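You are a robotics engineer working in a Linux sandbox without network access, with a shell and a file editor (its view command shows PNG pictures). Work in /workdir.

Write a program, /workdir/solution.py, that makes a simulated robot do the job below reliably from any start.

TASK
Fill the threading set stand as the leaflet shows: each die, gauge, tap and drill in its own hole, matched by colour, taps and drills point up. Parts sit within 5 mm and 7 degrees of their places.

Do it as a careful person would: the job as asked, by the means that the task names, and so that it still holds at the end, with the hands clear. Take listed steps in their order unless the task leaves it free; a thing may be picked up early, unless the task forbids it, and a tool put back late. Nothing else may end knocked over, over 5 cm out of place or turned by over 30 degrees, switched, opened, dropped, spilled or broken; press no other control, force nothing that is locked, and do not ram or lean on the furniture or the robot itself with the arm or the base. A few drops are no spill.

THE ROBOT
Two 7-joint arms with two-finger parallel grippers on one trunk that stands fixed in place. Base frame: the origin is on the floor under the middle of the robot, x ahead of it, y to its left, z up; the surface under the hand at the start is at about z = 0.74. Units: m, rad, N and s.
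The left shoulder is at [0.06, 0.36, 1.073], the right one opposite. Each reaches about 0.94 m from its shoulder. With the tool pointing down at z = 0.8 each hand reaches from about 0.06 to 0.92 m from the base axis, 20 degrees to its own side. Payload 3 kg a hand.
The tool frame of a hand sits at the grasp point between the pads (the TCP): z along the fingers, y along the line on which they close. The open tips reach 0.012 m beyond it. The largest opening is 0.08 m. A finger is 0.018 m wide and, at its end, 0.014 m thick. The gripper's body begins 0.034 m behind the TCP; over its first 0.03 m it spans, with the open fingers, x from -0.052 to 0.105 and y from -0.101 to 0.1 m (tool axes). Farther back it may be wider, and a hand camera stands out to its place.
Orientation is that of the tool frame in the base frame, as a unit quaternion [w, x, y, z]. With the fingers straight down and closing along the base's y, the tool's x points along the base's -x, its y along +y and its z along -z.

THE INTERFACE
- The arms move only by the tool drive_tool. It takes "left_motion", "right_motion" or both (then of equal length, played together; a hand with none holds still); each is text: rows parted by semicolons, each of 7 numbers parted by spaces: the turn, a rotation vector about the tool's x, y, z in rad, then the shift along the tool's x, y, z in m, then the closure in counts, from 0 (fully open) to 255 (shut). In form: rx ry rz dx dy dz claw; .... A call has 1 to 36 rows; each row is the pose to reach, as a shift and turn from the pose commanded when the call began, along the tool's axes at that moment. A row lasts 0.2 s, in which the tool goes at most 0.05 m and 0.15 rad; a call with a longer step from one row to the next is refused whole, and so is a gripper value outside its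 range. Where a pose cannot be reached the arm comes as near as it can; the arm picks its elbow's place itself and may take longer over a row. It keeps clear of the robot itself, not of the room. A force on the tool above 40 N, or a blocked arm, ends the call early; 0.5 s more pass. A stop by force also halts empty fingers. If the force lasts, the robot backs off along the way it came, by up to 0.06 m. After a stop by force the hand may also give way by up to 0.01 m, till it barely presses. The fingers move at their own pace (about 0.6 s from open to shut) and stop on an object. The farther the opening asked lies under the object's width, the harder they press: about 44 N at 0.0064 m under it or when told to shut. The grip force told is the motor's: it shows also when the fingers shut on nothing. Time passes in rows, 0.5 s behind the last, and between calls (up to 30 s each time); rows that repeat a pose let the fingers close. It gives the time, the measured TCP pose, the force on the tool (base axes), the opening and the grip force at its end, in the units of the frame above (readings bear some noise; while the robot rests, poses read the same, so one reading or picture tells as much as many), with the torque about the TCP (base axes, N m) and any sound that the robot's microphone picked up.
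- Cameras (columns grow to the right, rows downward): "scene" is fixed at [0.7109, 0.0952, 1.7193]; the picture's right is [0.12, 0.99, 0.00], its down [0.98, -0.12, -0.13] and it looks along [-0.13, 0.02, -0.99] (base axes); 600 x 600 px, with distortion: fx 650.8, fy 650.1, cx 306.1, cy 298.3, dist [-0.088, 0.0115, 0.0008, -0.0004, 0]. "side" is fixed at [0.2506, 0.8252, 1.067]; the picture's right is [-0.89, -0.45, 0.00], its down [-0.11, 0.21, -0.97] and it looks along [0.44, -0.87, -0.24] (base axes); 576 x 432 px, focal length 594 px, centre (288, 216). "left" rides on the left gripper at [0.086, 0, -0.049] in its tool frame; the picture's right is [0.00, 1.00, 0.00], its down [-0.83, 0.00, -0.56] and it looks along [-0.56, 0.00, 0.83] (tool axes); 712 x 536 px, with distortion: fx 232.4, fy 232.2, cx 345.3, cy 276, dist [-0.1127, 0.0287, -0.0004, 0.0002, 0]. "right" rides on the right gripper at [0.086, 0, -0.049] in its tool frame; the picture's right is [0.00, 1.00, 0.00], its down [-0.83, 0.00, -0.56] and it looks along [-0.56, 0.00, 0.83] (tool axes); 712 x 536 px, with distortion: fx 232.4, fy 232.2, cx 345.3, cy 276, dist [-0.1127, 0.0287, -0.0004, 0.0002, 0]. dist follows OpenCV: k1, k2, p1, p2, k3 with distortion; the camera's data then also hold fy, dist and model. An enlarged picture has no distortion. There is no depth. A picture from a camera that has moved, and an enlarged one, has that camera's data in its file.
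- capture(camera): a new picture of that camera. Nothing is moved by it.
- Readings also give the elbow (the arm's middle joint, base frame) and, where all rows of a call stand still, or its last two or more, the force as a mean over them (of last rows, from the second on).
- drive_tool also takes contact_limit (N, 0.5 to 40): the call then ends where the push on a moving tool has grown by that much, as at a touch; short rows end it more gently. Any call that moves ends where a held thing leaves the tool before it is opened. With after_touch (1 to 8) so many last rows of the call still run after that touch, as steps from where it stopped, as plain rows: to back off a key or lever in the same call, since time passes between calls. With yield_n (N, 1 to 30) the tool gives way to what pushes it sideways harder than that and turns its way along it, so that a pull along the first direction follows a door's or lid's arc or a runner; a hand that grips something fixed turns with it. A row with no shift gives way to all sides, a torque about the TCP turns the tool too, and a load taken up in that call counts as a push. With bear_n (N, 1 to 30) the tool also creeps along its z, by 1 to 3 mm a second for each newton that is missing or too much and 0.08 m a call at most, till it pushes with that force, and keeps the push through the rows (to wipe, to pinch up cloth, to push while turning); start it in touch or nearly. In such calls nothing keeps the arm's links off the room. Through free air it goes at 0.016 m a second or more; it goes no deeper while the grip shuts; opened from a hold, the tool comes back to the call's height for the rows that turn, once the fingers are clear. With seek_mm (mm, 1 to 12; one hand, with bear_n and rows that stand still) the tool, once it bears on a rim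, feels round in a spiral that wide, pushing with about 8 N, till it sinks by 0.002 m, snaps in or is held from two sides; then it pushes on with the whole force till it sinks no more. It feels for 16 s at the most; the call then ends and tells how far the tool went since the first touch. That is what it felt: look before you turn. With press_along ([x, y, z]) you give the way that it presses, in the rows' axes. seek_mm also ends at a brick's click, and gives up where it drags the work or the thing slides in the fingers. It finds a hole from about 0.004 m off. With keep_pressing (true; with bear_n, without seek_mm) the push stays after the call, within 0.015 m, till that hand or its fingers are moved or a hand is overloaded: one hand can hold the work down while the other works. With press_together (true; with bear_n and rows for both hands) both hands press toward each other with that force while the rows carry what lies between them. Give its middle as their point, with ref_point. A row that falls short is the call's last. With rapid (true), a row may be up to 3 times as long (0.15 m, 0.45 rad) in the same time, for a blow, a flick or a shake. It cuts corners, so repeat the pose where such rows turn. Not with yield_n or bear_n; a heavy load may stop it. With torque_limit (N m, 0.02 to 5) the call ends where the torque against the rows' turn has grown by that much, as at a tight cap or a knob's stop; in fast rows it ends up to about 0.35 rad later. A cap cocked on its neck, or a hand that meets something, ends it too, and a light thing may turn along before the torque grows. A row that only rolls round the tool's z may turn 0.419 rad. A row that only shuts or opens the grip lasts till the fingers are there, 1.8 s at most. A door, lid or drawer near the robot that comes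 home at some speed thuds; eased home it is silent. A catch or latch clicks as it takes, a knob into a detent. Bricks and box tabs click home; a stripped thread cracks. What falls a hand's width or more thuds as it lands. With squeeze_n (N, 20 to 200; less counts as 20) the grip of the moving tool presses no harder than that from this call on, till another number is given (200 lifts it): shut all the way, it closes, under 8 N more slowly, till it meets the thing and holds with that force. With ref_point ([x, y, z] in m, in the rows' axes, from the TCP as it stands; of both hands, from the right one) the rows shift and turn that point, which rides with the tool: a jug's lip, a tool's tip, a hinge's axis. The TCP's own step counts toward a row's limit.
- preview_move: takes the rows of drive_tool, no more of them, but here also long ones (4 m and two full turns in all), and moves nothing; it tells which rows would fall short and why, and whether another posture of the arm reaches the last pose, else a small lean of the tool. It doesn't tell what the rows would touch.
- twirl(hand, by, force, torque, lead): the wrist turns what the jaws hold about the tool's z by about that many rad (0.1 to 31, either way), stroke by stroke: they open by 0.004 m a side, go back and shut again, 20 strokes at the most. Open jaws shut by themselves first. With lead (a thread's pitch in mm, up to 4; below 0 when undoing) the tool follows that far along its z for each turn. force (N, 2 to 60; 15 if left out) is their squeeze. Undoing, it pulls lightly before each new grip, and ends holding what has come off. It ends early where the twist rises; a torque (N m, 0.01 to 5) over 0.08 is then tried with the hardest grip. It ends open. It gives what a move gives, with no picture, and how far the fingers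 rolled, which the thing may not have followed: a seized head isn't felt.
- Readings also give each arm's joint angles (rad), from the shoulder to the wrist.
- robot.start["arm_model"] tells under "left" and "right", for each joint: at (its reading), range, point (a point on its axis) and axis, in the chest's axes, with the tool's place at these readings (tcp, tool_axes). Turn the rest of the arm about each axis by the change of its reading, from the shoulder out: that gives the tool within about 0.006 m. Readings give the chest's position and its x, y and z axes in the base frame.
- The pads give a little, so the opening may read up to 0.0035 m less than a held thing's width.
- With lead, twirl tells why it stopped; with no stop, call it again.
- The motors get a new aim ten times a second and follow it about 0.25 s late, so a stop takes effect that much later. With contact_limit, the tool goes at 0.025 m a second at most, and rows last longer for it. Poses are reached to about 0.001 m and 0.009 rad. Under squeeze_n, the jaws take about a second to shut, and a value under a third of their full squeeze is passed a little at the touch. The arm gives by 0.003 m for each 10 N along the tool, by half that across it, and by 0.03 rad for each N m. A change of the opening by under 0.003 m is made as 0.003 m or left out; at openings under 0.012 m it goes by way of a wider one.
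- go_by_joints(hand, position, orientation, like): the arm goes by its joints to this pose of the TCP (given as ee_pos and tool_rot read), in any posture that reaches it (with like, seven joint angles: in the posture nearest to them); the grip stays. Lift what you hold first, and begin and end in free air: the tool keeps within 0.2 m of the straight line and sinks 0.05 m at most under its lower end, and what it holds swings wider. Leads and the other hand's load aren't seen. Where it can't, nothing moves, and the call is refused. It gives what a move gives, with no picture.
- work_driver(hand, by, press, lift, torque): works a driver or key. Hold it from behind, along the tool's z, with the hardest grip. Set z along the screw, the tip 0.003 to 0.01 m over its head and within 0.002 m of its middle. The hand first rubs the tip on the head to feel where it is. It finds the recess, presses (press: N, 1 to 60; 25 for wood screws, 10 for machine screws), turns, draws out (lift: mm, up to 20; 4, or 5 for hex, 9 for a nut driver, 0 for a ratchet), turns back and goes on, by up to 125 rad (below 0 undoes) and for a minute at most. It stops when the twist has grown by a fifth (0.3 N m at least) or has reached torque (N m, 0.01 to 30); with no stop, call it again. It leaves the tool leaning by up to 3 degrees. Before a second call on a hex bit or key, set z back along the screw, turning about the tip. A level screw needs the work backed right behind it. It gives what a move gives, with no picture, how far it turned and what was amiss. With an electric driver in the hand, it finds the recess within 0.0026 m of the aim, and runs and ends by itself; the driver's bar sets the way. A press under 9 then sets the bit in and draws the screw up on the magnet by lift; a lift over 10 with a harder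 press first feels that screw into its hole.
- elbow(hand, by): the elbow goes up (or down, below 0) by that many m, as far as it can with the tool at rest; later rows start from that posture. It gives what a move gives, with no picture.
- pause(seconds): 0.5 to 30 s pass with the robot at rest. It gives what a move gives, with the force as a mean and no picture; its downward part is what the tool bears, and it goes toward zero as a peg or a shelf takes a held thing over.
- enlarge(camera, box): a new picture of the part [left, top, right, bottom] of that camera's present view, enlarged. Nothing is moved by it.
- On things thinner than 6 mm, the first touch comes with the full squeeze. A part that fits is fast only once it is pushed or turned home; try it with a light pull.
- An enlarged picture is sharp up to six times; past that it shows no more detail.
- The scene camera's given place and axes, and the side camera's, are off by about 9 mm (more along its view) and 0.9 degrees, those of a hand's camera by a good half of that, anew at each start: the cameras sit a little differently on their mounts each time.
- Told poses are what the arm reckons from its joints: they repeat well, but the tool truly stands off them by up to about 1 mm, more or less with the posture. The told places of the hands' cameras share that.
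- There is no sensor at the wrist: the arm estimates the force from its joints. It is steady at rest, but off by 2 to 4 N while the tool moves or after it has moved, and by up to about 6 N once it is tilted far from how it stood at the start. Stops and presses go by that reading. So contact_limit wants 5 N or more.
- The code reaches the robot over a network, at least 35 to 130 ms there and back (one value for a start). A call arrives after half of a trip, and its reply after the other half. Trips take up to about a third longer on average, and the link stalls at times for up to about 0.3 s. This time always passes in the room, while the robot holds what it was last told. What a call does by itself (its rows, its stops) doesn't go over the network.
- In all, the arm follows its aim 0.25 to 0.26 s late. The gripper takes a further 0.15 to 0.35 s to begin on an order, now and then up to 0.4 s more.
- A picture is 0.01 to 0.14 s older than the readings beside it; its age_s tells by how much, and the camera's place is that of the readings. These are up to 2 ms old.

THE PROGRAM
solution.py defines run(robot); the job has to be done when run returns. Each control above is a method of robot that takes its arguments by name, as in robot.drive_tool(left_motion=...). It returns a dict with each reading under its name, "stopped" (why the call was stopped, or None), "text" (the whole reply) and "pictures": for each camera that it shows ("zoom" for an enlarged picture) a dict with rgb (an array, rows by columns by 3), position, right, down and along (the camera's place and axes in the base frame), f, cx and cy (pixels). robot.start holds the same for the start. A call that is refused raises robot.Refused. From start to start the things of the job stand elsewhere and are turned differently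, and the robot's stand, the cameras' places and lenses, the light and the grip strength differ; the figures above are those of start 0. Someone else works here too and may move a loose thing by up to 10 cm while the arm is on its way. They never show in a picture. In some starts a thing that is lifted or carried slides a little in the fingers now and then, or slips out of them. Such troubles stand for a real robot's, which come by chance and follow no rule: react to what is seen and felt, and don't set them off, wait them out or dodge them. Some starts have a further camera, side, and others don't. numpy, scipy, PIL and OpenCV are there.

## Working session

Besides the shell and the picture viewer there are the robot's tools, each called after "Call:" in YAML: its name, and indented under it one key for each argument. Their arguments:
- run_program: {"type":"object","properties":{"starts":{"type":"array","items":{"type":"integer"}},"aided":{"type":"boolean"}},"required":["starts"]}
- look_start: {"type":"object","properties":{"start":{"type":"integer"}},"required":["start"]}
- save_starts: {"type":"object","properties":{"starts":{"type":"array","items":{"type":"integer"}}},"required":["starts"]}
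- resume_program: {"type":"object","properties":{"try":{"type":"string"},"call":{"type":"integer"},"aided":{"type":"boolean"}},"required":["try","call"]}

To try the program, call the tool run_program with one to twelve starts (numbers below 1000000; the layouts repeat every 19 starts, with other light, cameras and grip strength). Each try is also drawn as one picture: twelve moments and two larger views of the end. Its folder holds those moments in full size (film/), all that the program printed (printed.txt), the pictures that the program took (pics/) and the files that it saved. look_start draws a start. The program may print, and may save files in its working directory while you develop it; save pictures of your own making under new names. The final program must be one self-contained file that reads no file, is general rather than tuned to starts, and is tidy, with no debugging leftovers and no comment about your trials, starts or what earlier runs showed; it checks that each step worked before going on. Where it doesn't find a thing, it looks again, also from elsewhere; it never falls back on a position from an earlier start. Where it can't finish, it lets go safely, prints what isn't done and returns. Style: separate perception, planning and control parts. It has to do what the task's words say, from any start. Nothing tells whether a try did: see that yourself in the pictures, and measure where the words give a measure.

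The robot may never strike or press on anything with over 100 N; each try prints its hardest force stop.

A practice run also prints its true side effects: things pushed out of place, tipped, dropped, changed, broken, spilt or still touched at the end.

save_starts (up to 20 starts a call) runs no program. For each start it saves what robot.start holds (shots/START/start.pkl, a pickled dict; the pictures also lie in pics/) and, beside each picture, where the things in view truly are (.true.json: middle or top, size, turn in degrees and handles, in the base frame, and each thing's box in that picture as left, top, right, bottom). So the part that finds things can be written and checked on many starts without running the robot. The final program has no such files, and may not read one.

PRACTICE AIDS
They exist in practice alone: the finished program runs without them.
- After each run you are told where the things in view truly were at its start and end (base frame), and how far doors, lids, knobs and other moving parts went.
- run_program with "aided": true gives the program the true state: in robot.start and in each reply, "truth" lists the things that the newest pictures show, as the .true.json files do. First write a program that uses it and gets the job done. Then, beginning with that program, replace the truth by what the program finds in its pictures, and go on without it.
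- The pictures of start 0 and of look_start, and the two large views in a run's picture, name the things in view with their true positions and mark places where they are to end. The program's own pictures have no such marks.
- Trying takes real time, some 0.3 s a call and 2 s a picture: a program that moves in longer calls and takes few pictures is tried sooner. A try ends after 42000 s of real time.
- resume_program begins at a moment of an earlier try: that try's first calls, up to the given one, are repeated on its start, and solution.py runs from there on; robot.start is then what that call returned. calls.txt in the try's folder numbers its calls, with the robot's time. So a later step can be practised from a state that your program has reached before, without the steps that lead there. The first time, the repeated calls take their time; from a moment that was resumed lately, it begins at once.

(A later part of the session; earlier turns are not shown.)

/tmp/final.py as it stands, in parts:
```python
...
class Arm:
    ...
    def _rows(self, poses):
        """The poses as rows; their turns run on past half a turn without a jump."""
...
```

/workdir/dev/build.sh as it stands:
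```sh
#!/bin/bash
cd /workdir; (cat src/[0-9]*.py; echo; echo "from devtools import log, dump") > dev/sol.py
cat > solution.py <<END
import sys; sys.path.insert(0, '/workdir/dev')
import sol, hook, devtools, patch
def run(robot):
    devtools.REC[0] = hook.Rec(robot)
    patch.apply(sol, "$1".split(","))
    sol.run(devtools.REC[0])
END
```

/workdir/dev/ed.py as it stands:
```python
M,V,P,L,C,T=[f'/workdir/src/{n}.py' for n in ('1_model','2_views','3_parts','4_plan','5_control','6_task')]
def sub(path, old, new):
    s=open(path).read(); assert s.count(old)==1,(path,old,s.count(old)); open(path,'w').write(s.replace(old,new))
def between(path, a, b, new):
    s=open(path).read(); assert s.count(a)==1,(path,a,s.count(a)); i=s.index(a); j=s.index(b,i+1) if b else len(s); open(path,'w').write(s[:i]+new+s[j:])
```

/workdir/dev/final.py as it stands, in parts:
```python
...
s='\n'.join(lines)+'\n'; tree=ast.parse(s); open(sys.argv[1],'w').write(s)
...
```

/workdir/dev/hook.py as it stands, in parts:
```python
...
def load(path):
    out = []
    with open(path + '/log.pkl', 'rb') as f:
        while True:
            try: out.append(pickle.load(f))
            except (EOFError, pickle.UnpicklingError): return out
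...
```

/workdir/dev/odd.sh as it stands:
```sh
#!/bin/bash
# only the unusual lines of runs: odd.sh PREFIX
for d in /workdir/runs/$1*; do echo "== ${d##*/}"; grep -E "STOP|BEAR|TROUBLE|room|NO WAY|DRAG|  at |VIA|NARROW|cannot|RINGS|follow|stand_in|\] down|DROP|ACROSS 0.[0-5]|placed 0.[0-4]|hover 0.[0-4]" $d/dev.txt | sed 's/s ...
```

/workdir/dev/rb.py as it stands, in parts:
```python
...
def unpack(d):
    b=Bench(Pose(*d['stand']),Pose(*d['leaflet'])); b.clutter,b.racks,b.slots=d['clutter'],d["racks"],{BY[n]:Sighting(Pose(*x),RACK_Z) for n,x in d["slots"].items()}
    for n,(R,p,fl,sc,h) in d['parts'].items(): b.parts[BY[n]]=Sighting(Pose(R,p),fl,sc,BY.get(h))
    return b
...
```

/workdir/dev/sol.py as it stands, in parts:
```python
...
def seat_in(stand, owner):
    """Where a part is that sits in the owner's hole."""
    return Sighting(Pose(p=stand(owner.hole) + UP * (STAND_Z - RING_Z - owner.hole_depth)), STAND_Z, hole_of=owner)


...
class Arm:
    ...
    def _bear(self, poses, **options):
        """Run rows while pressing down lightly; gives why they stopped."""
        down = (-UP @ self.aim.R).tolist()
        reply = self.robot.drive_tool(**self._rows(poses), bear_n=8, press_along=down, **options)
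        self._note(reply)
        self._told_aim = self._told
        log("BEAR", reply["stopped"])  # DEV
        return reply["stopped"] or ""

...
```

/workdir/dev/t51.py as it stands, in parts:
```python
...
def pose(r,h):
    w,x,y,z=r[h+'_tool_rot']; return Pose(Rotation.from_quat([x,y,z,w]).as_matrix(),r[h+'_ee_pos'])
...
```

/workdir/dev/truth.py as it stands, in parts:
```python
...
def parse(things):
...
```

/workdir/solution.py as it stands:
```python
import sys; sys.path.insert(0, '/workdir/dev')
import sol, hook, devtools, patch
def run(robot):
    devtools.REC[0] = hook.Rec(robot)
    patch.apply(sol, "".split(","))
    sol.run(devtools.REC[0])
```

```bash
tail -n +31 /tmp/bash_jobs.1000/6763d75a4538/stdout | cut -c1-220; cat /tmp/bash_jobs.1000/6763d75a4538/stderr
```

```text
    make('022_start6',[(842,'yellow tap'),(1008,'blue tap'),(1260,'blue drill')])
608 608
```

Call:
run_program:
  starts: [156,157,158,159,160,170]

```text
start 156: the program ran to its end; ended at 643 s after 691 calls; force stops 1, the hardest at 40 N; side effects: none; picture: runs/029_start156/film.png
truly, at the start (base frame, m): threading set stand middle [0.587, -0.005, 0.758], turned -175.0 degrees; yellow-banded round die middle [0.487, -0.198, 0.77], turned -90.0 degrees; thread plug gauge middle [0.567, 0.163, 0.779], turned -82.0 degrees; yellow-banded thread tap middle [0.661, -0.224, 0.78], turned -90.0 degrees; yellow-banded drill bit middle [0.682, 0.18, 0.798], turned -82.0 degrees; blue-banded round die middle [0.506, 0.18, 0.771], turned -82.0 degrees; thread plug gauge middle [0.603, -0.224, 0.781], turned -90.0 degrees; blue-banded thread tap middle [0.617, 0.223, 0.784], turned -82.0 degrees; blue-banded drill bit middle [0.719, -0.173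, 0.802], turned -90.0 degrees; red-banded round die middle [0.449, 0.172, 0.773], turned -82.0 degrees; thread plug gauge middle [0.603, -0.172, 0.783], turned -90.0 degrees; red-banded thread tap middle [0.624, 0.172, 0.788], turned -82.0 degrees; red-banded drill bit middle [0.719, -0.225, 0.81], turned -90.0 degrees; green-banded round die middle [0.545, -0.198, 0.775], turned -90.0 degrees; thread plug gauge middle [0.743, 0.196, 0.779], turned 135.0 degrees; green-banded thread tap middle [0.661, -0.172, 0.795], turned -90.0 degrees
truly, at the end (base frame, m): threading set stand middle [0.587, -0.005, 0.758], turned -175.0 degrees; yellow-banded round die middle [0.67, 0.054, 0.776], turned -65.0 degrees; thread plug gauge middle [0.673, 0.004, 0.789], turned -16.0 degrees; yellow-banded thread tap middle [0.677, -0.034, 0.79], turned -35.0 degrees; yellow-banded drill bit middle [0.681, -0.073, 0.809], turned -63.0 degrees; blue-banded round die middle [0.612, 0.049, 0.776], turned -101.0 degrees; thread plug gauge middle [0.616, -0.001, 0.791], turned -88.0 degrees; blue-banded thread tap middle [0.619, -0.038, 0.794], turned -151.0 degrees; blue-banded drill bit middle [0.622, -0.076, 0.812], turned -80.0 degrees; red-banded round die middle [0.554, 0.044, 0.778], turned -32.0 degrees; thread plug gauge middle [0.558, -0.005, 0.793], turned 170.0 degrees; red-banded thread tap middle [0.562, -0.044, 0.798], turned -148.0 degrees; red-banded drill bit middle [0.564, -0.08, 0.82], turned -72.0 degrees; green-banded round die middle [0.496, 0.039, 0.78], turned -175.0 degrees; thread plug gauge middle [0.5, -0.011, 0.795], turned 35.0 degrees; green-banded thread tap middle [0.503, -0.049, 0.805], turned -14.0 degrees
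All parts are in their holes.

start 157: the program ran to its end; ended at 642 s after 706 calls; force stops 0; side effects: none; picture: runs/029_start157/film.png
truly, at the start (base frame, m): threading set stand middle [0.617, 0.008, 0.758], turned -17.0 degrees; yellow-banded round die middle [0.463, -0.188, 0.77], turned -95.0 degrees; thread plug gauge middle [0.656, 0.205, 0.779], turned -86.0 degrees; yellow-banded thread tap middle [0.634, -0.229, 0.78], turned -95.0 degrees; yellow-banded drill bit middle [0.772, 0.214, 0.798], turned -86.0 degrees; blue-banded round die middle [0.596, 0.227, 0.771], turned -86.0 degrees; thread plug gauge middle [0.576, -0.224, 0.781], turned -95.0 degrees; blue-banded thread tap middle [0.71, 0.261, 0.784], turned -86.0 degrees; blue-banded drill bit middle [0.696, -0.182, 0.802], turned -95.0 degrees; red-banded round die middle [0.539, 0.223, 0.773], turned -86.0 degrees; thread plug gauge middle [0.581, -0.172, 0.783], turned -95.0 degrees; red-banded thread tap middle [0.714, 0.209, 0.788], turned -86.0 degrees; red-banded drill bit middle [0.692, -0.234, 0.81], turned -95.0 degrees; green-banded round die middle [0.521, -0.193, 0.775], turned -95.0 degrees; thread plug gauge middle [0.652, 0.257, 0.785], turned -86.0 degrees; green-banded thread tap middle [0.639, -0.177, 0.795], turned -95.0 degrees
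truly, at the end (base frame, m): threading set stand middle [0.617, 0.008, 0.758], turned -17.0 degrees; yellow-banded round die middle [0.517, -0.016, 0.776], turned -65.0 degrees; thread plug gauge middle [0.533, 0.032, 0.789], turned -141.0 degrees; yellow-banded thread tap middle [0.544, 0.068, 0.79], turned -30.0 degrees; yellow-banded drill bit middle [0.555, 0.104, 0.808], turned -90.0 degrees; blue-banded round die middle [0.574, -0.033, 0.776], turned -141.0 degrees; thread plug gauge middle [0.588, 0.015, 0.791], turned -40.0 degrees; blue-banded thread tap middle [0.6, 0.051, 0.794], turned -114.0 degrees; blue-banded drill bit middle [0.61, 0.087, 0.812], turned -68.0 degrees; red-banded round die middle [0.63, -0.05, 0.778], turned -5.0 degrees; thread plug gauge middle [0.644, -0.002, 0.793], turned -115.0 degrees; red-banded thread tap middle [0.655, 0.034, 0.798], turned -1.0 degrees; red-banded drill bit middle [0.666, 0.07, 0.82], turned -55.0 degrees; green-banded round die middle [0.684, -0.068, 0.78], turned 145.0 degrees; thread plug gauge middle [0.699, -0.019, 0.795], turned -136.0 degrees; green-banded thread tap middle [0.71, 0.017, 0.805], turned -49.0 degrees
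All parts are in their holes.

start 158: the program ran to its end; ended at 626 s after 698 calls; force stops 0; side effects: none; picture: runs/029_start158/film.png
truly, at the start (base frame, m): threading set stand middle [0.672, 0.022, 0.758], turned 88.0 degrees; yellow-banded round die middle [0.539, -0.177, 0.77], turned -105.0 degrees; thread plug gauge middle [0.646, 0.21, 0.779], turned -92.0 degrees; yellow-banded thread tap middle [0.7, -0.247, 0.78], turned -105.0 degrees; yellow-banded drill bit middle [0.762, 0.207, 0.798], turned -92.0 degrees; blue-banded round die middle [0.589, 0.238, 0.771], turned -92.0 degrees; thread plug gauge middle [0.644, -0.232, 0.781], turned -105.0 degrees; blue-banded thread tap middle [0.705, 0.261, 0.784], turned -92.0 degrees; blue-banded drill bit middle [0.77, -0.212, 0.802], turned -105.0 degrees; red-banded round die middle [0.531, 0.24, 0.773], turned -92.0 degrees; thread plug gauge middle [0.658, -0.182, 0.783], turned -105.0 degrees; red-banded thread tap middle [0.704, 0.209, 0.788], turned -92.0 degrees; red-banded drill bit middle [0.757, -0.262, 0.81], turned -105.0 degrees; green-banded round die middle [0.595, -0.192, 0.775], turned -105.0 degrees; thread plug gauge middle [0.647, 0.262, 0.785], turned -92.0 degrees; green-banded thread tap middle [0.714, -0.197, 0.795], turned -105.0 degrees
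truly, at the end (base frame, m): threading set stand middle [0.672, 0.022, 0.758], turned 88.0 degrees; yellow-banded round die middle [0.722, -0.067, 0.776], turned -75.0 degrees; thread plug gauge middle [0.671, -0.065, 0.789], turned -138.0 degrees; yellow-banded thread tap middle [0.633, -0.064, 0.79], turned -120.0 degrees; yellow-banded drill bit middle [0.597, -0.062, 0.808], turned -104.0 degrees; blue-banded round die middle [0.723, -0.007, 0.776], turned -147.0 degrees; thread plug gauge middle [0.673, -0.006, 0.791], turned -44.0 degrees; blue-banded thread tap middle [0.635, -0.006, 0.794], turned -40.0 degrees; blue-banded drill bit middle [0.598, -0.004, 0.812], turned -79.0 degrees; red-banded round die middle [0.726, 0.05, 0.778], turned -107.0 degrees; thread plug gauge middle [0.675, 0.051, 0.793], turned -139.0 degrees; red-banded thread tap middle [0.637, 0.052, 0.798], turned -93.0 degrees; red-banded drill bit middle [0.6, 0.053, 0.82], turned -80.0 degrees; green-banded round die middle [0.726, 0.108, 0.78], turned -120.0 degrees; thread plug gauge middle [0.677, 0.109, 0.795], turned -125.0 degrees; green-banded thread tap middle [0.638, 0.11, 0.805], turned 99.0 degrees
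All parts are in their holes.

start 159: the program ran to its end; ended at 757 s after 789 calls; force stops 0; side effects: none; picture: runs/029_start159/film.png
truly, at the start (base frame, m): threading set stand middle [0.585, 0.001, 0.758], turned -167.0 degrees; yellow-banded round die middle [0.455, -0.187, 0.77], turned -98.0 degrees; thread plug gauge middle [0.649, 0.207, 0.779], turned -88.0 degrees; yellow-banded thread tap middle [0.623, -0.238, 0.78], turned -98.0 degrees; yellow-banded drill bit middle [0.765, 0.211, 0.798], turned -88.0 degrees; blue-banded round die middle [0.59, 0.232, 0.771], turned -88.0 degrees; thread plug gauge middle [0.566, -0.229, 0.781], turned -98.0 degrees; blue-banded thread tap middle [0.705, 0.261, 0.784], turned -88.0 degrees; blue-banded drill bit middle [0.688, -0.195, 0.802], turned -98.0 degrees; red-banded round die middle [0.532, 0.23, 0.773], turned -88.0 degrees; thread plug gauge middle [0.573, -0.178, 0.783], turned -98.0 degrees; red-banded thread tap middle [0.707, 0.209, 0.788], turned -88.0 degrees; red-banded drill bit middle [0.681, -0.246, 0.81], turned -98.0 degrees; green-banded round die middle [0.512, -0.195, 0.775], turned -98.0 degrees; thread plug gauge middle [0.647, 0.259, 0.785], turned -88.0 degrees; green-banded thread tap middle [0.631, -0.186, 0.795], turned -98.0 degrees
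truly, at the end (base frame, m): threading set stand middle [0.585, 0.001, 0.758], turned -167.0 degrees; yellow-banded round die middle [0.657, 0.071, 0.776], turned -93.0 degrees; thread plug gauge middle [0.669, 0.023, 0.789], turned 143.0 degrees; yellow-banded thread tap middle [0.678, -0.014, 0.79], turned -27.0 degrees; yellow-banded drill bit middle [0.686, -0.05, 0.808], turned -65.0 degrees; blue-banded round die middle [0.601, 0.058, 0.776], turned -148.0 degrees; thread plug gauge middle [0.613, 0.01, 0.791], turned -40.0 degrees; blue-banded thread tap middle [0.621, -0.028, 0.794], turned -137.0 degrees; blue-banded drill bit middle [0.629, -0.063, 0.812], turned -87.0 degrees; red-banded round die middle [0.545, 0.045, 0.778], turned 16.0 degrees; thread plug gauge middle [0.556, -0.004, 0.793], turned 175.0 degrees; red-banded thread tap middle [0.565, -0.04, 0.798], turned 175.0 degrees; red-banded drill bit middle [0.573, -0.077, 0.82], turned -76.0 degrees; green-banded round die middle [0.488, 0.031, 0.78], turned -173.0 degrees; thread plug gauge middle [0.5, -0.017, 0.795], turned -146.0 degrees; green-banded thread tap middle [0.508, -0.054, 0.805], turned 13.0 degrees
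yellow gauge: it is no longer in the fingers
All parts are in their holes.

start 160: the program ran to its end; ended at 630 s after 680 calls; force stops 0; side effects: none; picture: runs/029_start160/film.png
truly, at the start (base frame, m): threading set stand middle [0.545, 0.155, 0.758], turned -5.0 degrees; yellow-banded round die middle [0.551, -0.036, 0.77], turned -89.0 degrees; thread plug gauge middle [0.667, 0.296, 0.779], turned -90.0 degrees; yellow-banded thread tap middle [0.725, -0.058, 0.78], turned -89.0 degrees; yellow-banded drill bit middle [0.783, 0.296, 0.798], turned -90.0 degrees; blue-banded round die middle [0.609, 0.322, 0.771], turned -90.0 degrees; thread plug gauge middle [0.667, -0.059, 0.781], turned -89.0 degrees; blue-banded thread tap middle [0.725, 0.348, 0.784], turned -90.0 degrees; blue-banded drill bit middle [0.782, -0.004, 0.802], turned -89.0 degrees; red-banded round die middle [0.551, 0.322, 0.773], turned -90.0 degrees; thread plug gauge middle [0.666, -0.007, 0.783], turned -89.0 degrees; red-banded thread tap middle [0.725, 0.296, 0.788], turned -90.0 degrees; red-banded drill bit middle [0.783, -0.056, 0.81], turned -89.0 degrees; green-banded round die middle [0.609, -0.034, 0.775], turned -89.0 degrees; thread plug gauge middle [0.676, 0.385, 0.779], turned -19.0 degrees; green-banded thread tap middle [0.724, -0.006, 0.795], turned -89.0 degrees
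truly, at the end (base frame, m): threading set stand middle [0.545, 0.155, 0.758], turned -5.0 degrees; yellow-banded round die middle [0.454, 0.112, 0.776], turned -119.0 degrees; thread plug gauge middle [0.459, 0.161, 0.789], turned -130.0 degrees; yellow-banded thread tap middle [0.462, 0.198, 0.79], turned -13.0 degrees; yellow-banded drill bit middle [0.465, 0.236, 0.808], turned -105.0 degrees; blue-banded round die middle [0.512, 0.106, 0.776], turned -125.0 degrees; thread plug gauge middle [0.516, 0.155, 0.791], turned 24.0 degrees; blue-banded thread tap middle [0.519, 0.194, 0.794], turned -141.0 degrees; blue-banded drill bit middle [0.523, 0.23, 0.812], turned -115.0 degrees; red-banded round die middle [0.569, 0.1, 0.778], turned -75.0 degrees; thread plug gauge middle [0.574, 0.15, 0.793], turned -5.0 degrees; red-banded thread tap middle [0.577, 0.188, 0.798], turned -8.0 degrees; red-banded drill bit middle [0.581, 0.224, 0.82], turned -80.0 degrees; green-banded round die middle [0.627, 0.095, 0.78], turned 31.0 degrees; thread plug gauge middle [0.632, 0.144, 0.795], turned 9.0 degrees; green-banded thread tap middle [0.635, 0.182, 0.805], turned -114.0 degrees
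All parts are in their holes.

start 170: the program ran to its end; ended at 838 s after 784 calls; force stops 0; side effects: none; picture: runs/029_start170/film.png
truly, at the start (base frame, m): threading set stand middle [0.789, 0.063, 0.758], turned -102.0 degrees; yellow-banded round die middle [0.612, -0.148, 0.77], turned -93.0 degrees; thread plug gauge middle [0.762, 0.239, 0.779], turned -90.0 degrees; yellow-banded thread tap middle [0.785, -0.183, 0.78], turned -93.0 degrees; yellow-banded drill bit middle [0.878, 0.239, 0.798], turned -90.0 degrees; blue-banded round die middle [0.704, 0.266, 0.771], turned -90.0 degrees; thread plug gauge middle [0.727, -0.18, 0.781], turned -93.0 degrees; blue-banded thread tap middle [0.82, 0.291, 0.784], turned -90.0 degrees; blue-banded drill bit middle [0.846, -0.134, 0.802], turned -93.0 degrees; red-banded round die middle [0.646, 0.266, 0.773], turned -90.0 degrees; thread plug gauge middle [0.73, -0.128, 0.783], turned -93.0 degrees; red-banded thread tap middle [0.82, 0.239, 0.788], turned -90.0 degrees; red-banded drill bit middle [0.843, -0.186, 0.81], turned -93.0 degrees; green-banded round die middle [0.67, -0.151, 0.775], turned -93.0 degrees; thread plug gauge middle [0.777, 0.351, 0.779], turned -14.0 degrees; green-banded thread tap middle [0.788, -0.131, 0.795], turned -93.0 degrees
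truly, at the end (base frame, m): threading set stand middle [0.789, 0.063, 0.758], turned -102.0 degrees; yellow-banded round die middle [0.756, 0.16, 0.776], turned -113.0 degrees; thread plug gauge middle [0.804, 0.149, 0.789], turned -81.0 degrees; yellow-banded thread tap middle [0.842, 0.141, 0.79], turned -98.0 degrees; yellow-banded drill bit middle [0.879, 0.134, 0.808], turned -80.0 degrees; blue-banded round die middle [0.744, 0.103, 0.776], turned 175.0 degrees; thread plug gauge middle [0.793, 0.093, 0.791], turned -131.0 degrees; blue-banded thread tap middle [0.831, 0.084, 0.794], turned -74.0 degrees; blue-banded drill bit middle [0.866, 0.076, 0.812], turned -124.0 degrees; red-banded round die middle [0.733, 0.045, 0.778], turned -106.0 degrees; thread plug gauge middle [0.781, 0.036, 0.793], turned -39.0 degrees; red-banded thread tap middle [0.818, 0.027, 0.798], turned -109.0 degrees; red-banded drill bit middle [0.854, 0.02, 0.82], turned -127.0 degrees; green-banded round die middle [0.721, -0.011, 0.78], turned 177.0 degrees; thread plug gauge middle [0.769, -0.021, 0.795], turned -10.0 degrees; green-banded thread tap middle [0.806, -0.029, 0.805], turned -31.0 degrees
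All parts are in their holes.
```

```bash
cd /workdir; bash dev/odd.sh 029 200; grep -n -A16 "leg yellow drill" runs/029_start156/dev.txt | cut -c1-190; tail -3 runs/029_start156/dev.txt | cut -c1-200; grep -n "stopped in row" runs/029_start156/replies.txt | grep -v "changed by as much" | cut -c1-330; grep -h "mem " runs/029_*/dev.txt | awk '{print $4}' | tr '\n' ' '
```

```text
== 029_start156
[135 280s] STOPPED right [ 0.57  0.03 -0.6   2.39 -2.82 -1.61]  2 (right hand): the force on the tool passed its limit at 40 N 
== 029_start157
[366 648s] ACROSS 0.57 [-1.58  1.78  0.93 27.27 24.31  0.34]
== 029_start158
== 029_start159
[293 537s] STOPPED left [-4.31 43.06  0.23 -2.76  0.77 21.16]  6 (left hand): the held thing left the tool
[293 537s] TROUBLE yellow gauge it is no longer in the fingers
[369 630s]   at yellow gauge [654.38 167.83 742.63] [ 0.21 -0.77  0.6 ] 0.0
[480 822s] down [-0.87  0.06 -0.88] [-1.5  0.5 -2.4]
[617 1019s] down [ 1.19  0.51 -0.02] [-1.2  0.7  0.2]
== 029_start160
== 029_start170
[93 226s] down [-0.15 -1.25 -0.18] [ 0.3  0.  -0.9]
[123 272s] down [-0.01  0.76 -1.25] [-0.1  0.3 -1.5]
[362 664s] leg yellow tap right 8.4 tilt -10  VIA [ 0.73 -0.13  0.75]
[535 939s] leg blue drill right 8.3 tilt 20  VIA [ 0.73 -0.13  0.75]
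[600 1044s] BEAR  2 (left hand): it sank and bears again, or is held from two sides
[655 1129s] RINGS 1 -0.7
[657 1133s] stand_in left 0
[659 1136s] follow right [-0.1   0.22  0.    0.    0.    0.27]
141:[579 992s] leg yellow drill left 0.2 tilt 0  
142-[582 995s] hover 0.88 [ 0.04  0.06 -0.   -1.15  0.84  0.  ]
143-[587 1000s] grasp 0.0068 0.85 [ 0.1  -0.56  0.13 -0.92  2.59 -0.  ]
144-[593 1007s] high (0.84 0.86 0.3) [ 0.05  0.34  0.06  2.6  -0.55  0.  ]
145-[597 1012s]   off [  0.37   0.   -11.31] lean [-0.43  3.3 ] (0.76 0.77 0.2) 12 0.2 [ 0.11  0.   -0.8 ]
146-[601 1017s]   off [ 0.44 -0.02 -6.95] lean [-1.27  2.5 ] (0.76 0.75 0.2) 12 0.6 [ 0.08  0.04 -0.27]
147-[605 1020s]   off [-0.02  0.3  -3.95] lean [-2.58  1.57] (0.74 0.74 0.3) 11 0.3 [-0.03  0.08 -0.13]
148-[607 1028s] sunk yellow drill 22.1 of 18.0 [-0.9 -1.9  1. ]
149-[611 1033s] placed 0.78 [  1.39  -0.87   0.02  -2.27 -28.04]
150-[689 1102s] mount left 4 [ 8.88  1.62  0.46 -0.87  0.96 -0.67] [-1.15  0.06  0.1   0.05  0.1  -1.43 -0.19] 0.48 [587.28  -4.92 776.6 ] -3.06
151-[689 1102s] mount right 4 [-1.3   2.54  7.57 -0.31  3.23 10.7 ] [ 0.3  -1.33  1.47 -1.36  0.94  1.08  0.77] 0.48 [587.28  -4.92 776.6 ] -3.06
152-[689 1109s] found 0.82* 0.91* 0.92* 0.88* 0.98* 0.79* 0.90* 0.83* 0.72* 0.70* 0.69* 0.72* 0.72* 0.70* 0.63* 0.64*
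153-[689 1109s] mem 250
[689 1102s] mount right 4 [-1.3   2.54  7.57 -0.31  3.23 10.7 ] [ 0.3  -1.33  1.47 -1.36  0.94  1.08  0.77] 0.48 [587.28  -4.92 776.6 ] -3.06
[689 1109s] found 0.82* 0.91* 0.92* 0.88* 0.98* 0.79* 0.90* 0.83* 0.72* 0.70* 0.69* 0.72* 0.72* 0.70* 0.63* 0.64*
[689 1109s] mem 250
135:135 drive_tool {'right_motion': 2} '131.0 [0.6703, 0.0538, 0.7884] [0.2, 0.2, 0.6] 0.0239 stopped in row 2 (right hand): the force on the tool passed its limit at 40 N (the readings are from after the stop); the commanded pose is now the measured one' 
234 250 237 250 236 252 239 263 263 236 247 252 252 
```

```bash
cd /workdir/dev && sed -n 133,136p ../runs/029_start156/replies.txt | cut -c1-200; cat > t66.py <<'E'
from rb import *
rows=[];runs=[]
for d in sorted(__import__('glob').glob('/workdir/runs/02[5-9]_*')):
    fs=sorted(__import__('glob').glob(d+'/bench_*.pkl'),key=lambda f:int(f.split('_')[-1][:-4]))
    if len(fs)<2: continue
    b=unpack(pickle.load(open(fs[-1],'rb')))
    if len(b.parts)<16: continue
    rows.append([[np.degrees(b.parts[p].pose.lean),np.linalg.norm(b.parts[p].pose(UP*p.length/2)-seat_in(b.stand,p).pose(UP*p.length/2))*1e3] for p in PARTS]); runs.append(d[-12:])
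R=np.array(rows); np.set_printoptions(precision=1)
print(len(R)); print('lean med',np.median(R[...,0],0)); print('lean max',R[...,0].max(0)); print('off  med',np.median(R[...,1],0)); print('off  max',R[...,1].max(0))
print([(runs[a],PARTS[b].name,R[a,b]) for a,b in zip(*np.nonzero(R[...,1]>2.2))])
E
python3 t66.py
```

```text
133 drive_tool {'right_motion': 2} '127.8 [0.6697, 0.0537, 0.7916] [0.3, -1.9, 0.8] 0.0239 ' 
134 drive_tool {'right_motion': 15, 'contact_limit': 7} "130.1 [0.6702, 0.054, 0.7882] [1.1, -0.5, -0.1] 0.0239 stopped in row 9 (right hand): the force on the tool changed by as much as was asked; th
135 drive_tool {'right_motion': 2} '131.0 [0.6703, 0.0538, 0.7884] [0.2, 0.2, 0.6] 0.0239 stopped in row 2 (right hand): the force on the tool passed its limit at 40 N (the readings are from after the
136 drive_tool {'right_motion': 1} '132.5 [0.6702, 0.0538, 0.7882] [0.6, -0.3, -0.3] 0.0329 ' 
28
lean med [0.5 1.  1.2 1.5 0.4 0.4 0.6 0.4 0.9 0.2 0.3 0.2 0.3 0.2 0.1 0.2]
lean max [1.3 2.  1.6 2.1 1.  1.5 1.4 1.8 1.6 0.7 0.8 1.2 2.7 2.2 2.2 2.2]
off  med [0.6 0.6 0.6 0.4 0.5 0.5 0.4 0.6 0.7 0.5 0.4 0.4 0.4 0.4 0.4 0.5]
off  max [1.1 1.  0.9 0.8 0.9 1.3 0.9 1.  1.7 0.8 0.7 0.9 2.5 1.4 1.5 1.9]
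[('029_start156', 'yellow drill', array([2.7, 2.5]))]
```

```bash
cd /workdir && grep -o -H "passed its limit at [0-9]* N" runs/0[12]*/replies.txt | sed 's#runs/##; s#/replies.txt:passed its limit at##' | sort | uniq -c | tr '\n' ';'; echo; python3 dev/final.py /workdir/solution.py && grep -n -i -E "DEV|log\(|dump|open\(|pickle|truth|/workdir|start [0-9]|trial|earlier run" solution.py; python3 -c "import ast;ast.parse(open('/workdir/solution.py').read())" && wc -l solution.py && grep -n "#" solution.py | grep -v "# ====" | cut -c1-150
```

```text
      1 021_start30 40 N;      3 026_start109 40 N;      1 026_start110 40 N;      1 029_start156 40 N;
unused ['_', 'run']
undefined [] lines 2279
2279 solution.py
16:# Model: poses, and the shapes of the stand and its parts
23:KINDS = ("die", "gauge", "tap", "drill")  # in the leaflet's order
24:MARK, BODY, VAGUE = range(3)  # areas of a part's surface: the telling one, the less sure one, and the rest
29:RING_Z = STAND_Z + 0.6 * MM  # the printed rings, where the stand's frame has its origin
31:WOOD_TINT = np.array([0.125, 0.0, -0.29])  # logarithms of red, green and blue over green
241:        glancing = (np.abs(self.normals[inner, 2]) > 0.9) & (facing[inner] < 0.3)  # such a face looks grey
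255:# Perception: pictures
425:# Perception: the stand
503:# Perception: the surroundings
574:# Perception: the parts
577:GOOD, ENOUGH = 0.62, 0.45  # scores of sightings
584:        floor += 15 * MM  # lower down, its outline runs into the ring of the same colour
624:    return np.where(shows, score ** 2 if part.kind == "die" else score, np.nan)  # any bare disc is half a die
832:        half = dict(die=3, gauge=9, tap=6, drill=6)[part.kind] * MM  # a guess may be anywhere in the paint
991:# Planning
1049:        self.parts, self.slots = {}, {}  # sightings of the parts now, and of each in its rack
1379:            costs = np.maximum(costs[2:], costs[:-2]) + 10 * lengths[free][2:] * (1 + 4 * rolling)  # it may lag behind
1498:# Control
1501:FREE_Z = TABLE_Z + 0.2  # over the tallest part
1502:SCATTER = np.array([0.7 * MM] * 3 + [0.005] * 3)  # of a resting tool about its commanded pose
1633:            miss = self._told_aim.step_to(self._told)  # the commanded pose is never told, so its record would drift
1693:# Task: looking round
1864:# Task: moving the parts
1869:GAPS = np.array([7, 3.5, 1.2]) * MM  # over a hole's mouth, after each look
1880:    gap = 26 * MM if seen.upright and part.kind != "die" else 40 * MM  # a long part's paint has to stay in view
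2100:                return arm, leg  # it has been found here twice, so it is only hidden from this side
2208:        miss[:2] -= 0.4 * np.clip(miss[:2], -0.6 * MM, 0.6 * MM)  # part of a small miss is the last move's scatter
2224:        die = part.kind == "die"  # its fingers come down on the stand before it is home, and it drops the rest
```

```bash
cd /workdir/dev && python3 - <<'E'
from ed import *
sub(C,'''        reply = self.robot.drive_tool(**self._rows(poses), bear_n=8, press_along=down, **options)
''','''        try:
            reply = self.robot.drive_tool(**self._rows(poses), bear_n=8, press_along=down, **options)
        except self.robot.Refused:
            return ""
''')
E
cd .. && bash dev/build.sh && python3 dev/final.py /workdir/solution.py && python3 -c "
import importlib.util as u; s=u.spec_from_file_location('s','/workdir/solution.py'); m=u.module_from_spec(s); s.loader.exec_module(m); print(len(m.PARTS), m.run)" && cp solution.py dev/final_a.py && rm -rf /tmp/sv /tmp/rk_* && head -12 solution.py
```

```text
unused ['_', 'run']
undefined [] lines 2282
16 <function run at 0x7f171f23f600>
"""Fill the threading set stand: dies, then gauges, taps and drills, each into the hole of its colour.

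The file has five parts: what is known of the things (model), finding them in pictures (perception),
choosing grasps and ways (planning), moving the arms (control) and the job itself (task).
"""
import contextlib
import copy
import functools
import itertools

import cv2
import numpy as np
```

Call:
run_program:
  starts: [161,162,164,165,166,167]

```text
start 161: the program ran to its end; ended at 668 s after 690 calls; force stops 0; side effects: none; picture: runs/030_start161/film.png
truly, at the start (base frame, m): threading set stand middle [0.665, -0.045, 0.758], turned 7.0 degrees; yellow-banded round die middle [0.574, -0.287, 0.77], turned -82.0 degrees; thread plug gauge middle [0.696, 0.119, 0.779], turned -84.0 degrees; yellow-banded thread tap middle [0.75, -0.287, 0.78], turned -82.0 degrees; yellow-banded drill bit middle [0.812, 0.13, 0.798], turned -84.0 degrees; blue-banded round die middle [0.636, 0.139, 0.771], turned -84.0 degrees; thread plug gauge middle [0.693, -0.295, 0.781], turned -82.0 degrees; blue-banded thread tap middle [0.749, 0.176, 0.784], turned -84.0 degrees; blue-banded drill bit middle [0.8, -0.227, 0.802], turned -82.0 degrees; red-banded round die middle [0.578, 0.133, 0.773], turned -84.0 degrees; thread plug gauge middle [0.685, -0.244, 0.783], turned -82.0 degrees; red-banded thread tap middle [0.754, 0.125, 0.788], turned -84.0 degrees; red-banded drill bit middle [0.807, -0.278, 0.81], turned -82.0 degrees; green-banded round die middle [0.631, -0.278, 0.775], turned -82.0 degrees; thread plug gauge middle [0.767, 0.241, 0.779], turned 76.0 degrees; green-banded thread tap middle [0.742, -0.235, 0.795], turned -82.0 degrees
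truly, at the end (base frame, m): threading set stand middle [0.665, -0.045, 0.758], turned 7.0 degrees; yellow-banded round die middle [0.585, -0.108, 0.776], turned -96.0 degrees; thread plug gauge middle [0.579, -0.057, 0.789], turned -145.0 degrees; yellow-banded thread tap middle [0.574, -0.02, 0.79], turned -66.0 degrees; yellow-banded drill bit middle [0.569, 0.016, 0.808], turned -38.0 degrees; blue-banded round die middle [0.643, -0.1, 0.776], turned -145.0 degrees; thread plug gauge middle [0.637, -0.051, 0.791], turned -106.0 degrees; blue-banded thread tap middle [0.631, -0.013, 0.794], turned -118.0 degrees; blue-banded drill bit middle [0.627, 0.024, 0.812], turned -70.0 degrees; red-banded round die middle [0.7, -0.092, 0.778], turned -159.0 degrees; thread plug gauge middle [0.694, -0.043, 0.793], turned -171.0 degrees; red-banded thread tap middle [0.689, -0.005, 0.798], turned 26.0 degrees; red-banded drill bit middle [0.684, 0.031, 0.82], turned -56.0 degrees; green-banded round die middle [0.758, -0.085, 0.78], turned -12.0 degrees; thread plug gauge middle [0.751, -0.036, 0.795], turned 146.0 degrees; green-banded thread tap middle [0.746, 0.002, 0.805], turned 24.0 degrees
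All parts are in their holes.

start 162: the program ran to its end; ended at 805 s after 917 calls; force stops 0; side effects: none; picture: runs/030_start162/film.png
truly, at the start (base frame, m): threading set stand middle [0.736, 0.089, 0.758], turned -9.0 degrees; yellow-banded round die middle [0.559, -0.138, 0.77], turned -104.0 degrees; thread plug gauge middle [0.767, 0.246, 0.779], turned -90.0 degrees; yellow-banded thread tap middle [0.721, -0.207, 0.78], turned -104.0 degrees; yellow-banded drill bit middle [0.883, 0.246, 0.798], turned -90.0 degrees; blue-banded round die middle [0.709, 0.272, 0.771], turned -90.0 degrees; thread plug gauge middle [0.665, -0.192, 0.781], turned -104.0 degrees; blue-banded thread tap middle [0.825, 0.298, 0.784], turned -90.0 degrees; blue-banded drill bit middle [0.791, -0.171, 0.802], turned -104.0 degrees; red-banded round die middle [0.651, 0.272, 0.773], turned -90.0 degrees; thread plug gauge middle [0.678, -0.142, 0.783], turned -104.0 degrees; red-banded thread tap middle [0.825, 0.246, 0.788], turned -90.0 degrees; red-banded drill bit middle [0.778, -0.221, 0.81], turned -104.0 degrees; green-banded round die middle [0.616, -0.153, 0.775], turned -104.0 degrees; thread plug gauge middle [0.764, 0.349, 0.779], turned 76.0 degrees; green-banded thread tap middle [0.734, -0.156, 0.795], turned -104.0 degrees
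truly, at the end (base frame, m): threading set stand middle [0.736, 0.089, 0.758], turned -9.0 degrees; yellow-banded round die middle [0.642, 0.05, 0.776], turned -64.0 degrees; thread plug gauge middle [0.65, 0.099, 0.789], turned -129.0 degrees; yellow-banded thread tap middle [0.655, 0.137, 0.79], turned -23.0 degrees; yellow-banded drill bit middle [0.66, 0.174, 0.808], turned 2.0 degrees; blue-banded round die middle [0.7, 0.041, 0.776], turned -96.0 degrees; thread plug gauge middle [0.707, 0.091, 0.791], turned -78.0 degrees; blue-banded thread tap middle [0.713, 0.128, 0.794], turned 22.0 degrees; blue-banded drill bit middle [0.718, 0.165, 0.812], turned 0.0 degrees; red-banded round die middle [0.757, 0.033, 0.778], turned -67.0 degrees; thread plug gauge middle [0.764, 0.082, 0.793], turned -125.0 degrees; red-banded thread tap middle [0.77, 0.12, 0.798], turned -145.0 degrees; red-banded drill bit middle [0.775, 0.156, 0.82], turned -124.0 degrees; green-banded round die middle [0.815, 0.024, 0.78], turned -129.0 degrees; thread plug gauge middle [0.822, 0.073, 0.795], turned 135.0 degrees; green-banded thread tap middle [0.827, 0.111, 0.805], turned -134.0 degrees
blue die: it is no longer in the fingers
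red die: it is no longer in the fingers
All parts are in their holes.

start 164: the program ran to its end; ended at 613 s after 698 calls; force stops 0; side effects: none; picture: runs/030_start164/film.png
truly, at the start (base frame, m): threading set stand middle [0.645, -0.003, 0.758], turned 175.0 degrees; yellow-banded round die middle [0.585, -0.185, 0.77], turned -102.0 degrees; thread plug gauge middle [0.717, 0.146, 0.779], turned -90.0 degrees; yellow-banded thread tap middle [0.75, -0.246, 0.78], turned -102.0 degrees; yellow-banded drill bit middle [0.833, 0.146, 0.798], turned -90.0 degrees; blue-banded round die middle [0.659, 0.172, 0.771], turned -90.0 degrees; thread plug gauge middle [0.693, -0.234, 0.781], turned -102.0 degrees; blue-banded thread tap middle [0.775, 0.198, 0.784], turned -90.0 degrees; blue-banded drill bit middle [0.817, -0.206, 0.802], turned -102.0 degrees; red-banded round die middle [0.601, 0.172, 0.773], turned -90.0 degrees; thread plug gauge middle [0.704, -0.183, 0.783], turned -102.0 degrees; red-banded thread tap middle [0.775, 0.146, 0.788], turned -90.0 degrees; red-banded drill bit middle [0.807, -0.257, 0.81], turned -102.0 degrees; green-banded round die middle [0.642, -0.197, 0.775], turned -102.0 degrees; thread plug gauge middle [0.755, 0.238, 0.779], turned 178.0 degrees; green-banded thread tap middle [0.761, -0.195, 0.795], turned -102.0 degrees
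truly, at the end (base frame, m): threading set stand middle [0.645, -0.003, 0.758], turned 175.0 degrees; yellow-banded round die middle [0.736, 0.041, 0.776], turned -112.0 degrees; thread plug gauge middle [0.731, -0.01, 0.789], turned -81.0 degrees; yellow-banded thread tap middle [0.728, -0.047, 0.79], turned -52.0 degrees; yellow-banded drill bit middle [0.724, -0.084, 0.808], turned -109.0 degrees; blue-banded round die middle [0.678, 0.045, 0.776], turned -110.0 degrees; thread plug gauge middle [0.674, -0.004, 0.791], turned -35.0 degrees; blue-banded thread tap middle [0.67, -0.042, 0.794], turned -154.0 degrees; blue-banded drill bit middle [0.666, -0.078, 0.812], turned -85.0 degrees; red-banded round die middle [0.621, 0.052, 0.778], turned -55.0 degrees; thread plug gauge middle [0.615, 0.002, 0.793], turned 156.0 degrees; red-banded thread tap middle [0.613, -0.036, 0.798], turned -157.0 degrees; red-banded drill bit middle [0.609, -0.073, 0.82], turned -81.0 degrees; green-banded round die middle [0.563, 0.057, 0.78], turned 8.0 degrees; thread plug gauge middle [0.558, 0.008, 0.795], turned 160.0 degrees; green-banded thread tap middle [0.554, -0.03, 0.805], turned -16.0 degrees
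All parts are in their holes.

start 165: the program ran to its end; ended at 959 s after 1093 calls; force stops 0; side effects: none; picture: runs/030_start165/film.png
truly, at the start (base frame, m): threading set stand middle [0.571, 0.129, 0.758], turned 5.0 degrees; yellow-banded round die middle [0.516, -0.04, 0.77], turned -92.0 degrees; thread plug gauge middle [0.68, 0.278, 0.779], turned -87.0 degrees; yellow-banded thread tap middle [0.689, -0.072, 0.78], turned -92.0 degrees; yellow-banded drill bit middle [0.795, 0.284, 0.798], turned -87.0 degrees; blue-banded round die middle [0.62, 0.302, 0.771], turned -87.0 degrees; thread plug gauge middle [0.631, -0.07, 0.781], turned -92.0 degrees; blue-banded thread tap middle [0.735, 0.333, 0.784], turned -87.0 degrees; blue-banded drill bit middle [0.749, -0.022, 0.802], turned -92.0 degrees; red-banded round die middle [0.562, 0.299, 0.773], turned -87.0 degrees; thread plug gauge middle [0.633, -0.018, 0.783], turned -92.0 degrees; red-banded thread tap middle [0.738, 0.281, 0.788], turned -87.0 degrees; red-banded drill bit middle [0.747, -0.074, 0.81], turned -92.0 degrees; green-banded round die middle [0.574, -0.042, 0.775], turned -92.0 degrees; thread plug gauge middle [0.784, 0.389, 0.779], turned -11.0 degrees; green-banded thread tap middle [0.691, -0.02, 0.795], turned -92.0 degrees
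truly, at the end (base frame, m): threading set stand middle [0.571, 0.129, 0.758], turned 5.0 degrees; yellow-banded round die middle [0.488, 0.07, 0.776], turned -122.0 degrees; thread plug gauge middle [0.484, 0.119, 0.789], turned -135.0 degrees; yellow-banded thread tap middle [0.481, 0.157, 0.79], turned 150.0 degrees; yellow-banded drill bit middle [0.478, 0.194, 0.808], turned -107.0 degrees; blue-banded round die middle [0.547, 0.074, 0.776], turned -75.0 degrees; thread plug gauge middle [0.543, 0.125, 0.791], turned -88.0 degrees; blue-banded thread tap middle [0.539, 0.162, 0.794], turned -107.0 degrees; blue-banded drill bit middle [0.536, 0.199, 0.812], turned -96.0 degrees; red-banded round die middle [0.604, 0.08, 0.778], turned 56.0 degrees; thread plug gauge middle [0.6, 0.13, 0.793], turned 5.0 degrees; red-banded thread tap middle [0.597, 0.167, 0.798], turned -149.0 degrees; red-banded drill bit middle [0.593, 0.204, 0.82], turned -21.0 degrees; green-banded round die middle [0.662, 0.086, 0.78], turned -142.0 degrees; thread plug gauge middle [0.658, 0.135, 0.795], turned -95.0 degrees; green-banded thread tap middle [0.655, 0.172, 0.805], turned -167.0 degrees
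blue die: it is no longer in the fingers
red die: it is not where it was seen
green gauge: it is no longer in the fingers
All parts are in their holes.

start 166: the program ran to its end; ended at 632 s after 703 calls; force stops 0; side effects: none; picture: runs/030_start166/film.png
truly, at the start (base frame, m): threading set stand middle [0.675, 0.131, 0.758], turned -89.0 degrees; yellow-banded round die middle [0.525, -0.075, 0.77], turned -100.0 degrees; thread plug gauge middle [0.717, 0.296, 0.779], turned -90.0 degrees; yellow-banded thread tap middle [0.692, -0.132, 0.78], turned -100.0 degrees; yellow-banded drill bit middle [0.833, 0.296, 0.798], turned -90.0 degrees; blue-banded round die middle [0.659, 0.322, 0.771], turned -90.0 degrees; thread plug gauge middle [0.635, -0.121, 0.781], turned -100.0 degrees; blue-banded thread tap middle [0.775, 0.348, 0.784], turned -90.0 degrees; blue-banded drill bit middle [0.758, -0.091, 0.802], turned -100.0 degrees; red-banded round die middle [0.601, 0.322, 0.773], turned -90.0 degrees; thread plug gauge middle [0.644, -0.07, 0.783], turned -100.0 degrees; red-banded thread tap middle [0.775, 0.296, 0.788], turned -90.0 degrees; red-banded drill bit middle [0.749, -0.142, 0.81], turned -100.0 degrees; green-banded round die middle [0.582, -0.085, 0.775], turned -100.0 degrees; thread plug gauge middle [0.664, 0.396, 0.779], turned -108.0 degrees; green-banded thread tap middle [0.701, -0.081, 0.795], turned -100.0 degrees
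truly, at the end (base frame, m): threading set stand middle [0.675, 0.131, 0.758], turned -89.0 degrees; yellow-banded round die middle [0.623, 0.218, 0.776], turned -100.0 degrees; thread plug gauge middle [0.672, 0.219, 0.789], turned -119.0 degrees; yellow-banded thread tap middle [0.711, 0.219, 0.79], turned 60.0 degrees; yellow-banded drill bit middle [0.747, 0.22, 0.808], turned -100.0 degrees; blue-banded round die middle [0.623, 0.159, 0.776], turned -105.0 degrees; thread plug gauge middle [0.673, 0.161, 0.791], turned -65.0 degrees; blue-banded thread tap middle [0.711, 0.161, 0.794], turned 134.0 degrees; blue-banded drill bit middle [0.748, 0.161, 0.812], turned -122.0 degrees; red-banded round die middle [0.625, 0.102, 0.778], turned -150.0 degrees; thread plug gauge middle [0.673, 0.102, 0.793], turned -11.0 degrees; red-banded thread tap middle [0.711, 0.103, 0.798], turned 104.0 degrees; red-banded drill bit middle [0.749, 0.103, 0.82], turned -130.0 degrees; green-banded round die middle [0.624, 0.044, 0.78], turned 180.0 degrees; thread plug gauge middle [0.675, 0.044, 0.795], turned 109.0 degrees; green-banded thread tap middle [0.712, 0.045, 0.805], turned -81.0 degrees
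All parts are in their holes.

start 167: the program ran to its end; ended at 731 s after 821 calls; force stops 0; side effects: none; picture: runs/030_start167/film.png
truly, at the start (base frame, m): threading set stand middle [0.633, 0.082, 0.758], turned 19.0 degrees; yellow-banded round die middle [0.457, -0.147, 0.77], turned -95.0 degrees; thread plug gauge middle [0.667, 0.246, 0.779], turned -90.0 degrees; yellow-banded thread tap middle [0.628, -0.188, 0.78], turned -95.0 degrees; yellow-banded drill bit middle [0.783, 0.246, 0.798], turned -90.0 degrees; blue-banded round die middle [0.609, 0.272, 0.771], turned -90.0 degrees; thread plug gauge middle [0.57, -0.183, 0.781], turned -95.0 degrees; blue-banded thread tap middle [0.725, 0.298, 0.784], turned -90.0 degrees; blue-banded drill bit middle [0.69, -0.141, 0.802], turned -95.0 degrees; red-banded round die middle [0.551, 0.272, 0.773], turned -90.0 degrees; thread plug gauge middle [0.574, -0.131, 0.783], turned -95.0 degrees; red-banded thread tap middle [0.725, 0.246, 0.788], turned -90.0 degrees; red-banded drill bit middle [0.686, -0.192, 0.81], turned -95.0 degrees; green-banded round die middle [0.514, -0.152, 0.775], turned -95.0 degrees; thread plug gauge middle [0.688, 0.342, 0.779], turned 16.0 degrees; green-banded thread tap middle [0.632, -0.136, 0.795], turned -95.0 degrees
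truly, at the end (base frame, m): threading set stand middle [0.633, 0.082, 0.758], turned 19.0 degrees; yellow-banded round die middle [0.567, 0.004, 0.776], turned -90.0 degrees; thread plug gauge middle [0.551, 0.052, 0.789], turned -136.0 degrees; yellow-banded thread tap middle [0.539, 0.088, 0.79], turned -5.0 degrees; yellow-banded drill bit middle [0.527, 0.123, 0.808], turned -129.0 degrees; blue-banded round die middle [0.622, 0.024, 0.776], turned -145.0 degrees; thread plug gauge middle [0.606, 0.071, 0.791], turned -35.0 degrees; blue-banded thread tap middle [0.594, 0.106, 0.794], turned -126.0 degrees; blue-banded drill bit middle [0.582, 0.142, 0.812], turned -79.0 degrees; red-banded round die middle [0.677, 0.042, 0.778], turned -80.0 degrees; thread plug gauge middle [0.661, 0.089, 0.793], turned -80.0 degrees; red-banded thread tap middle [0.648, 0.125, 0.798], turned -151.0 degrees; red-banded drill bit middle [0.636, 0.16, 0.82], turned 21.0 degrees; green-banded round die middle [0.732, 0.061, 0.78], turned 30.0 degrees; thread plug gauge middle [0.716, 0.108, 0.795], turned -5.0 degrees; green-banded thread tap middle [0.703, 0.144, 0.805], turned -145.0 degrees
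red die: it is not where it was seen
All parts are in their holes.
```

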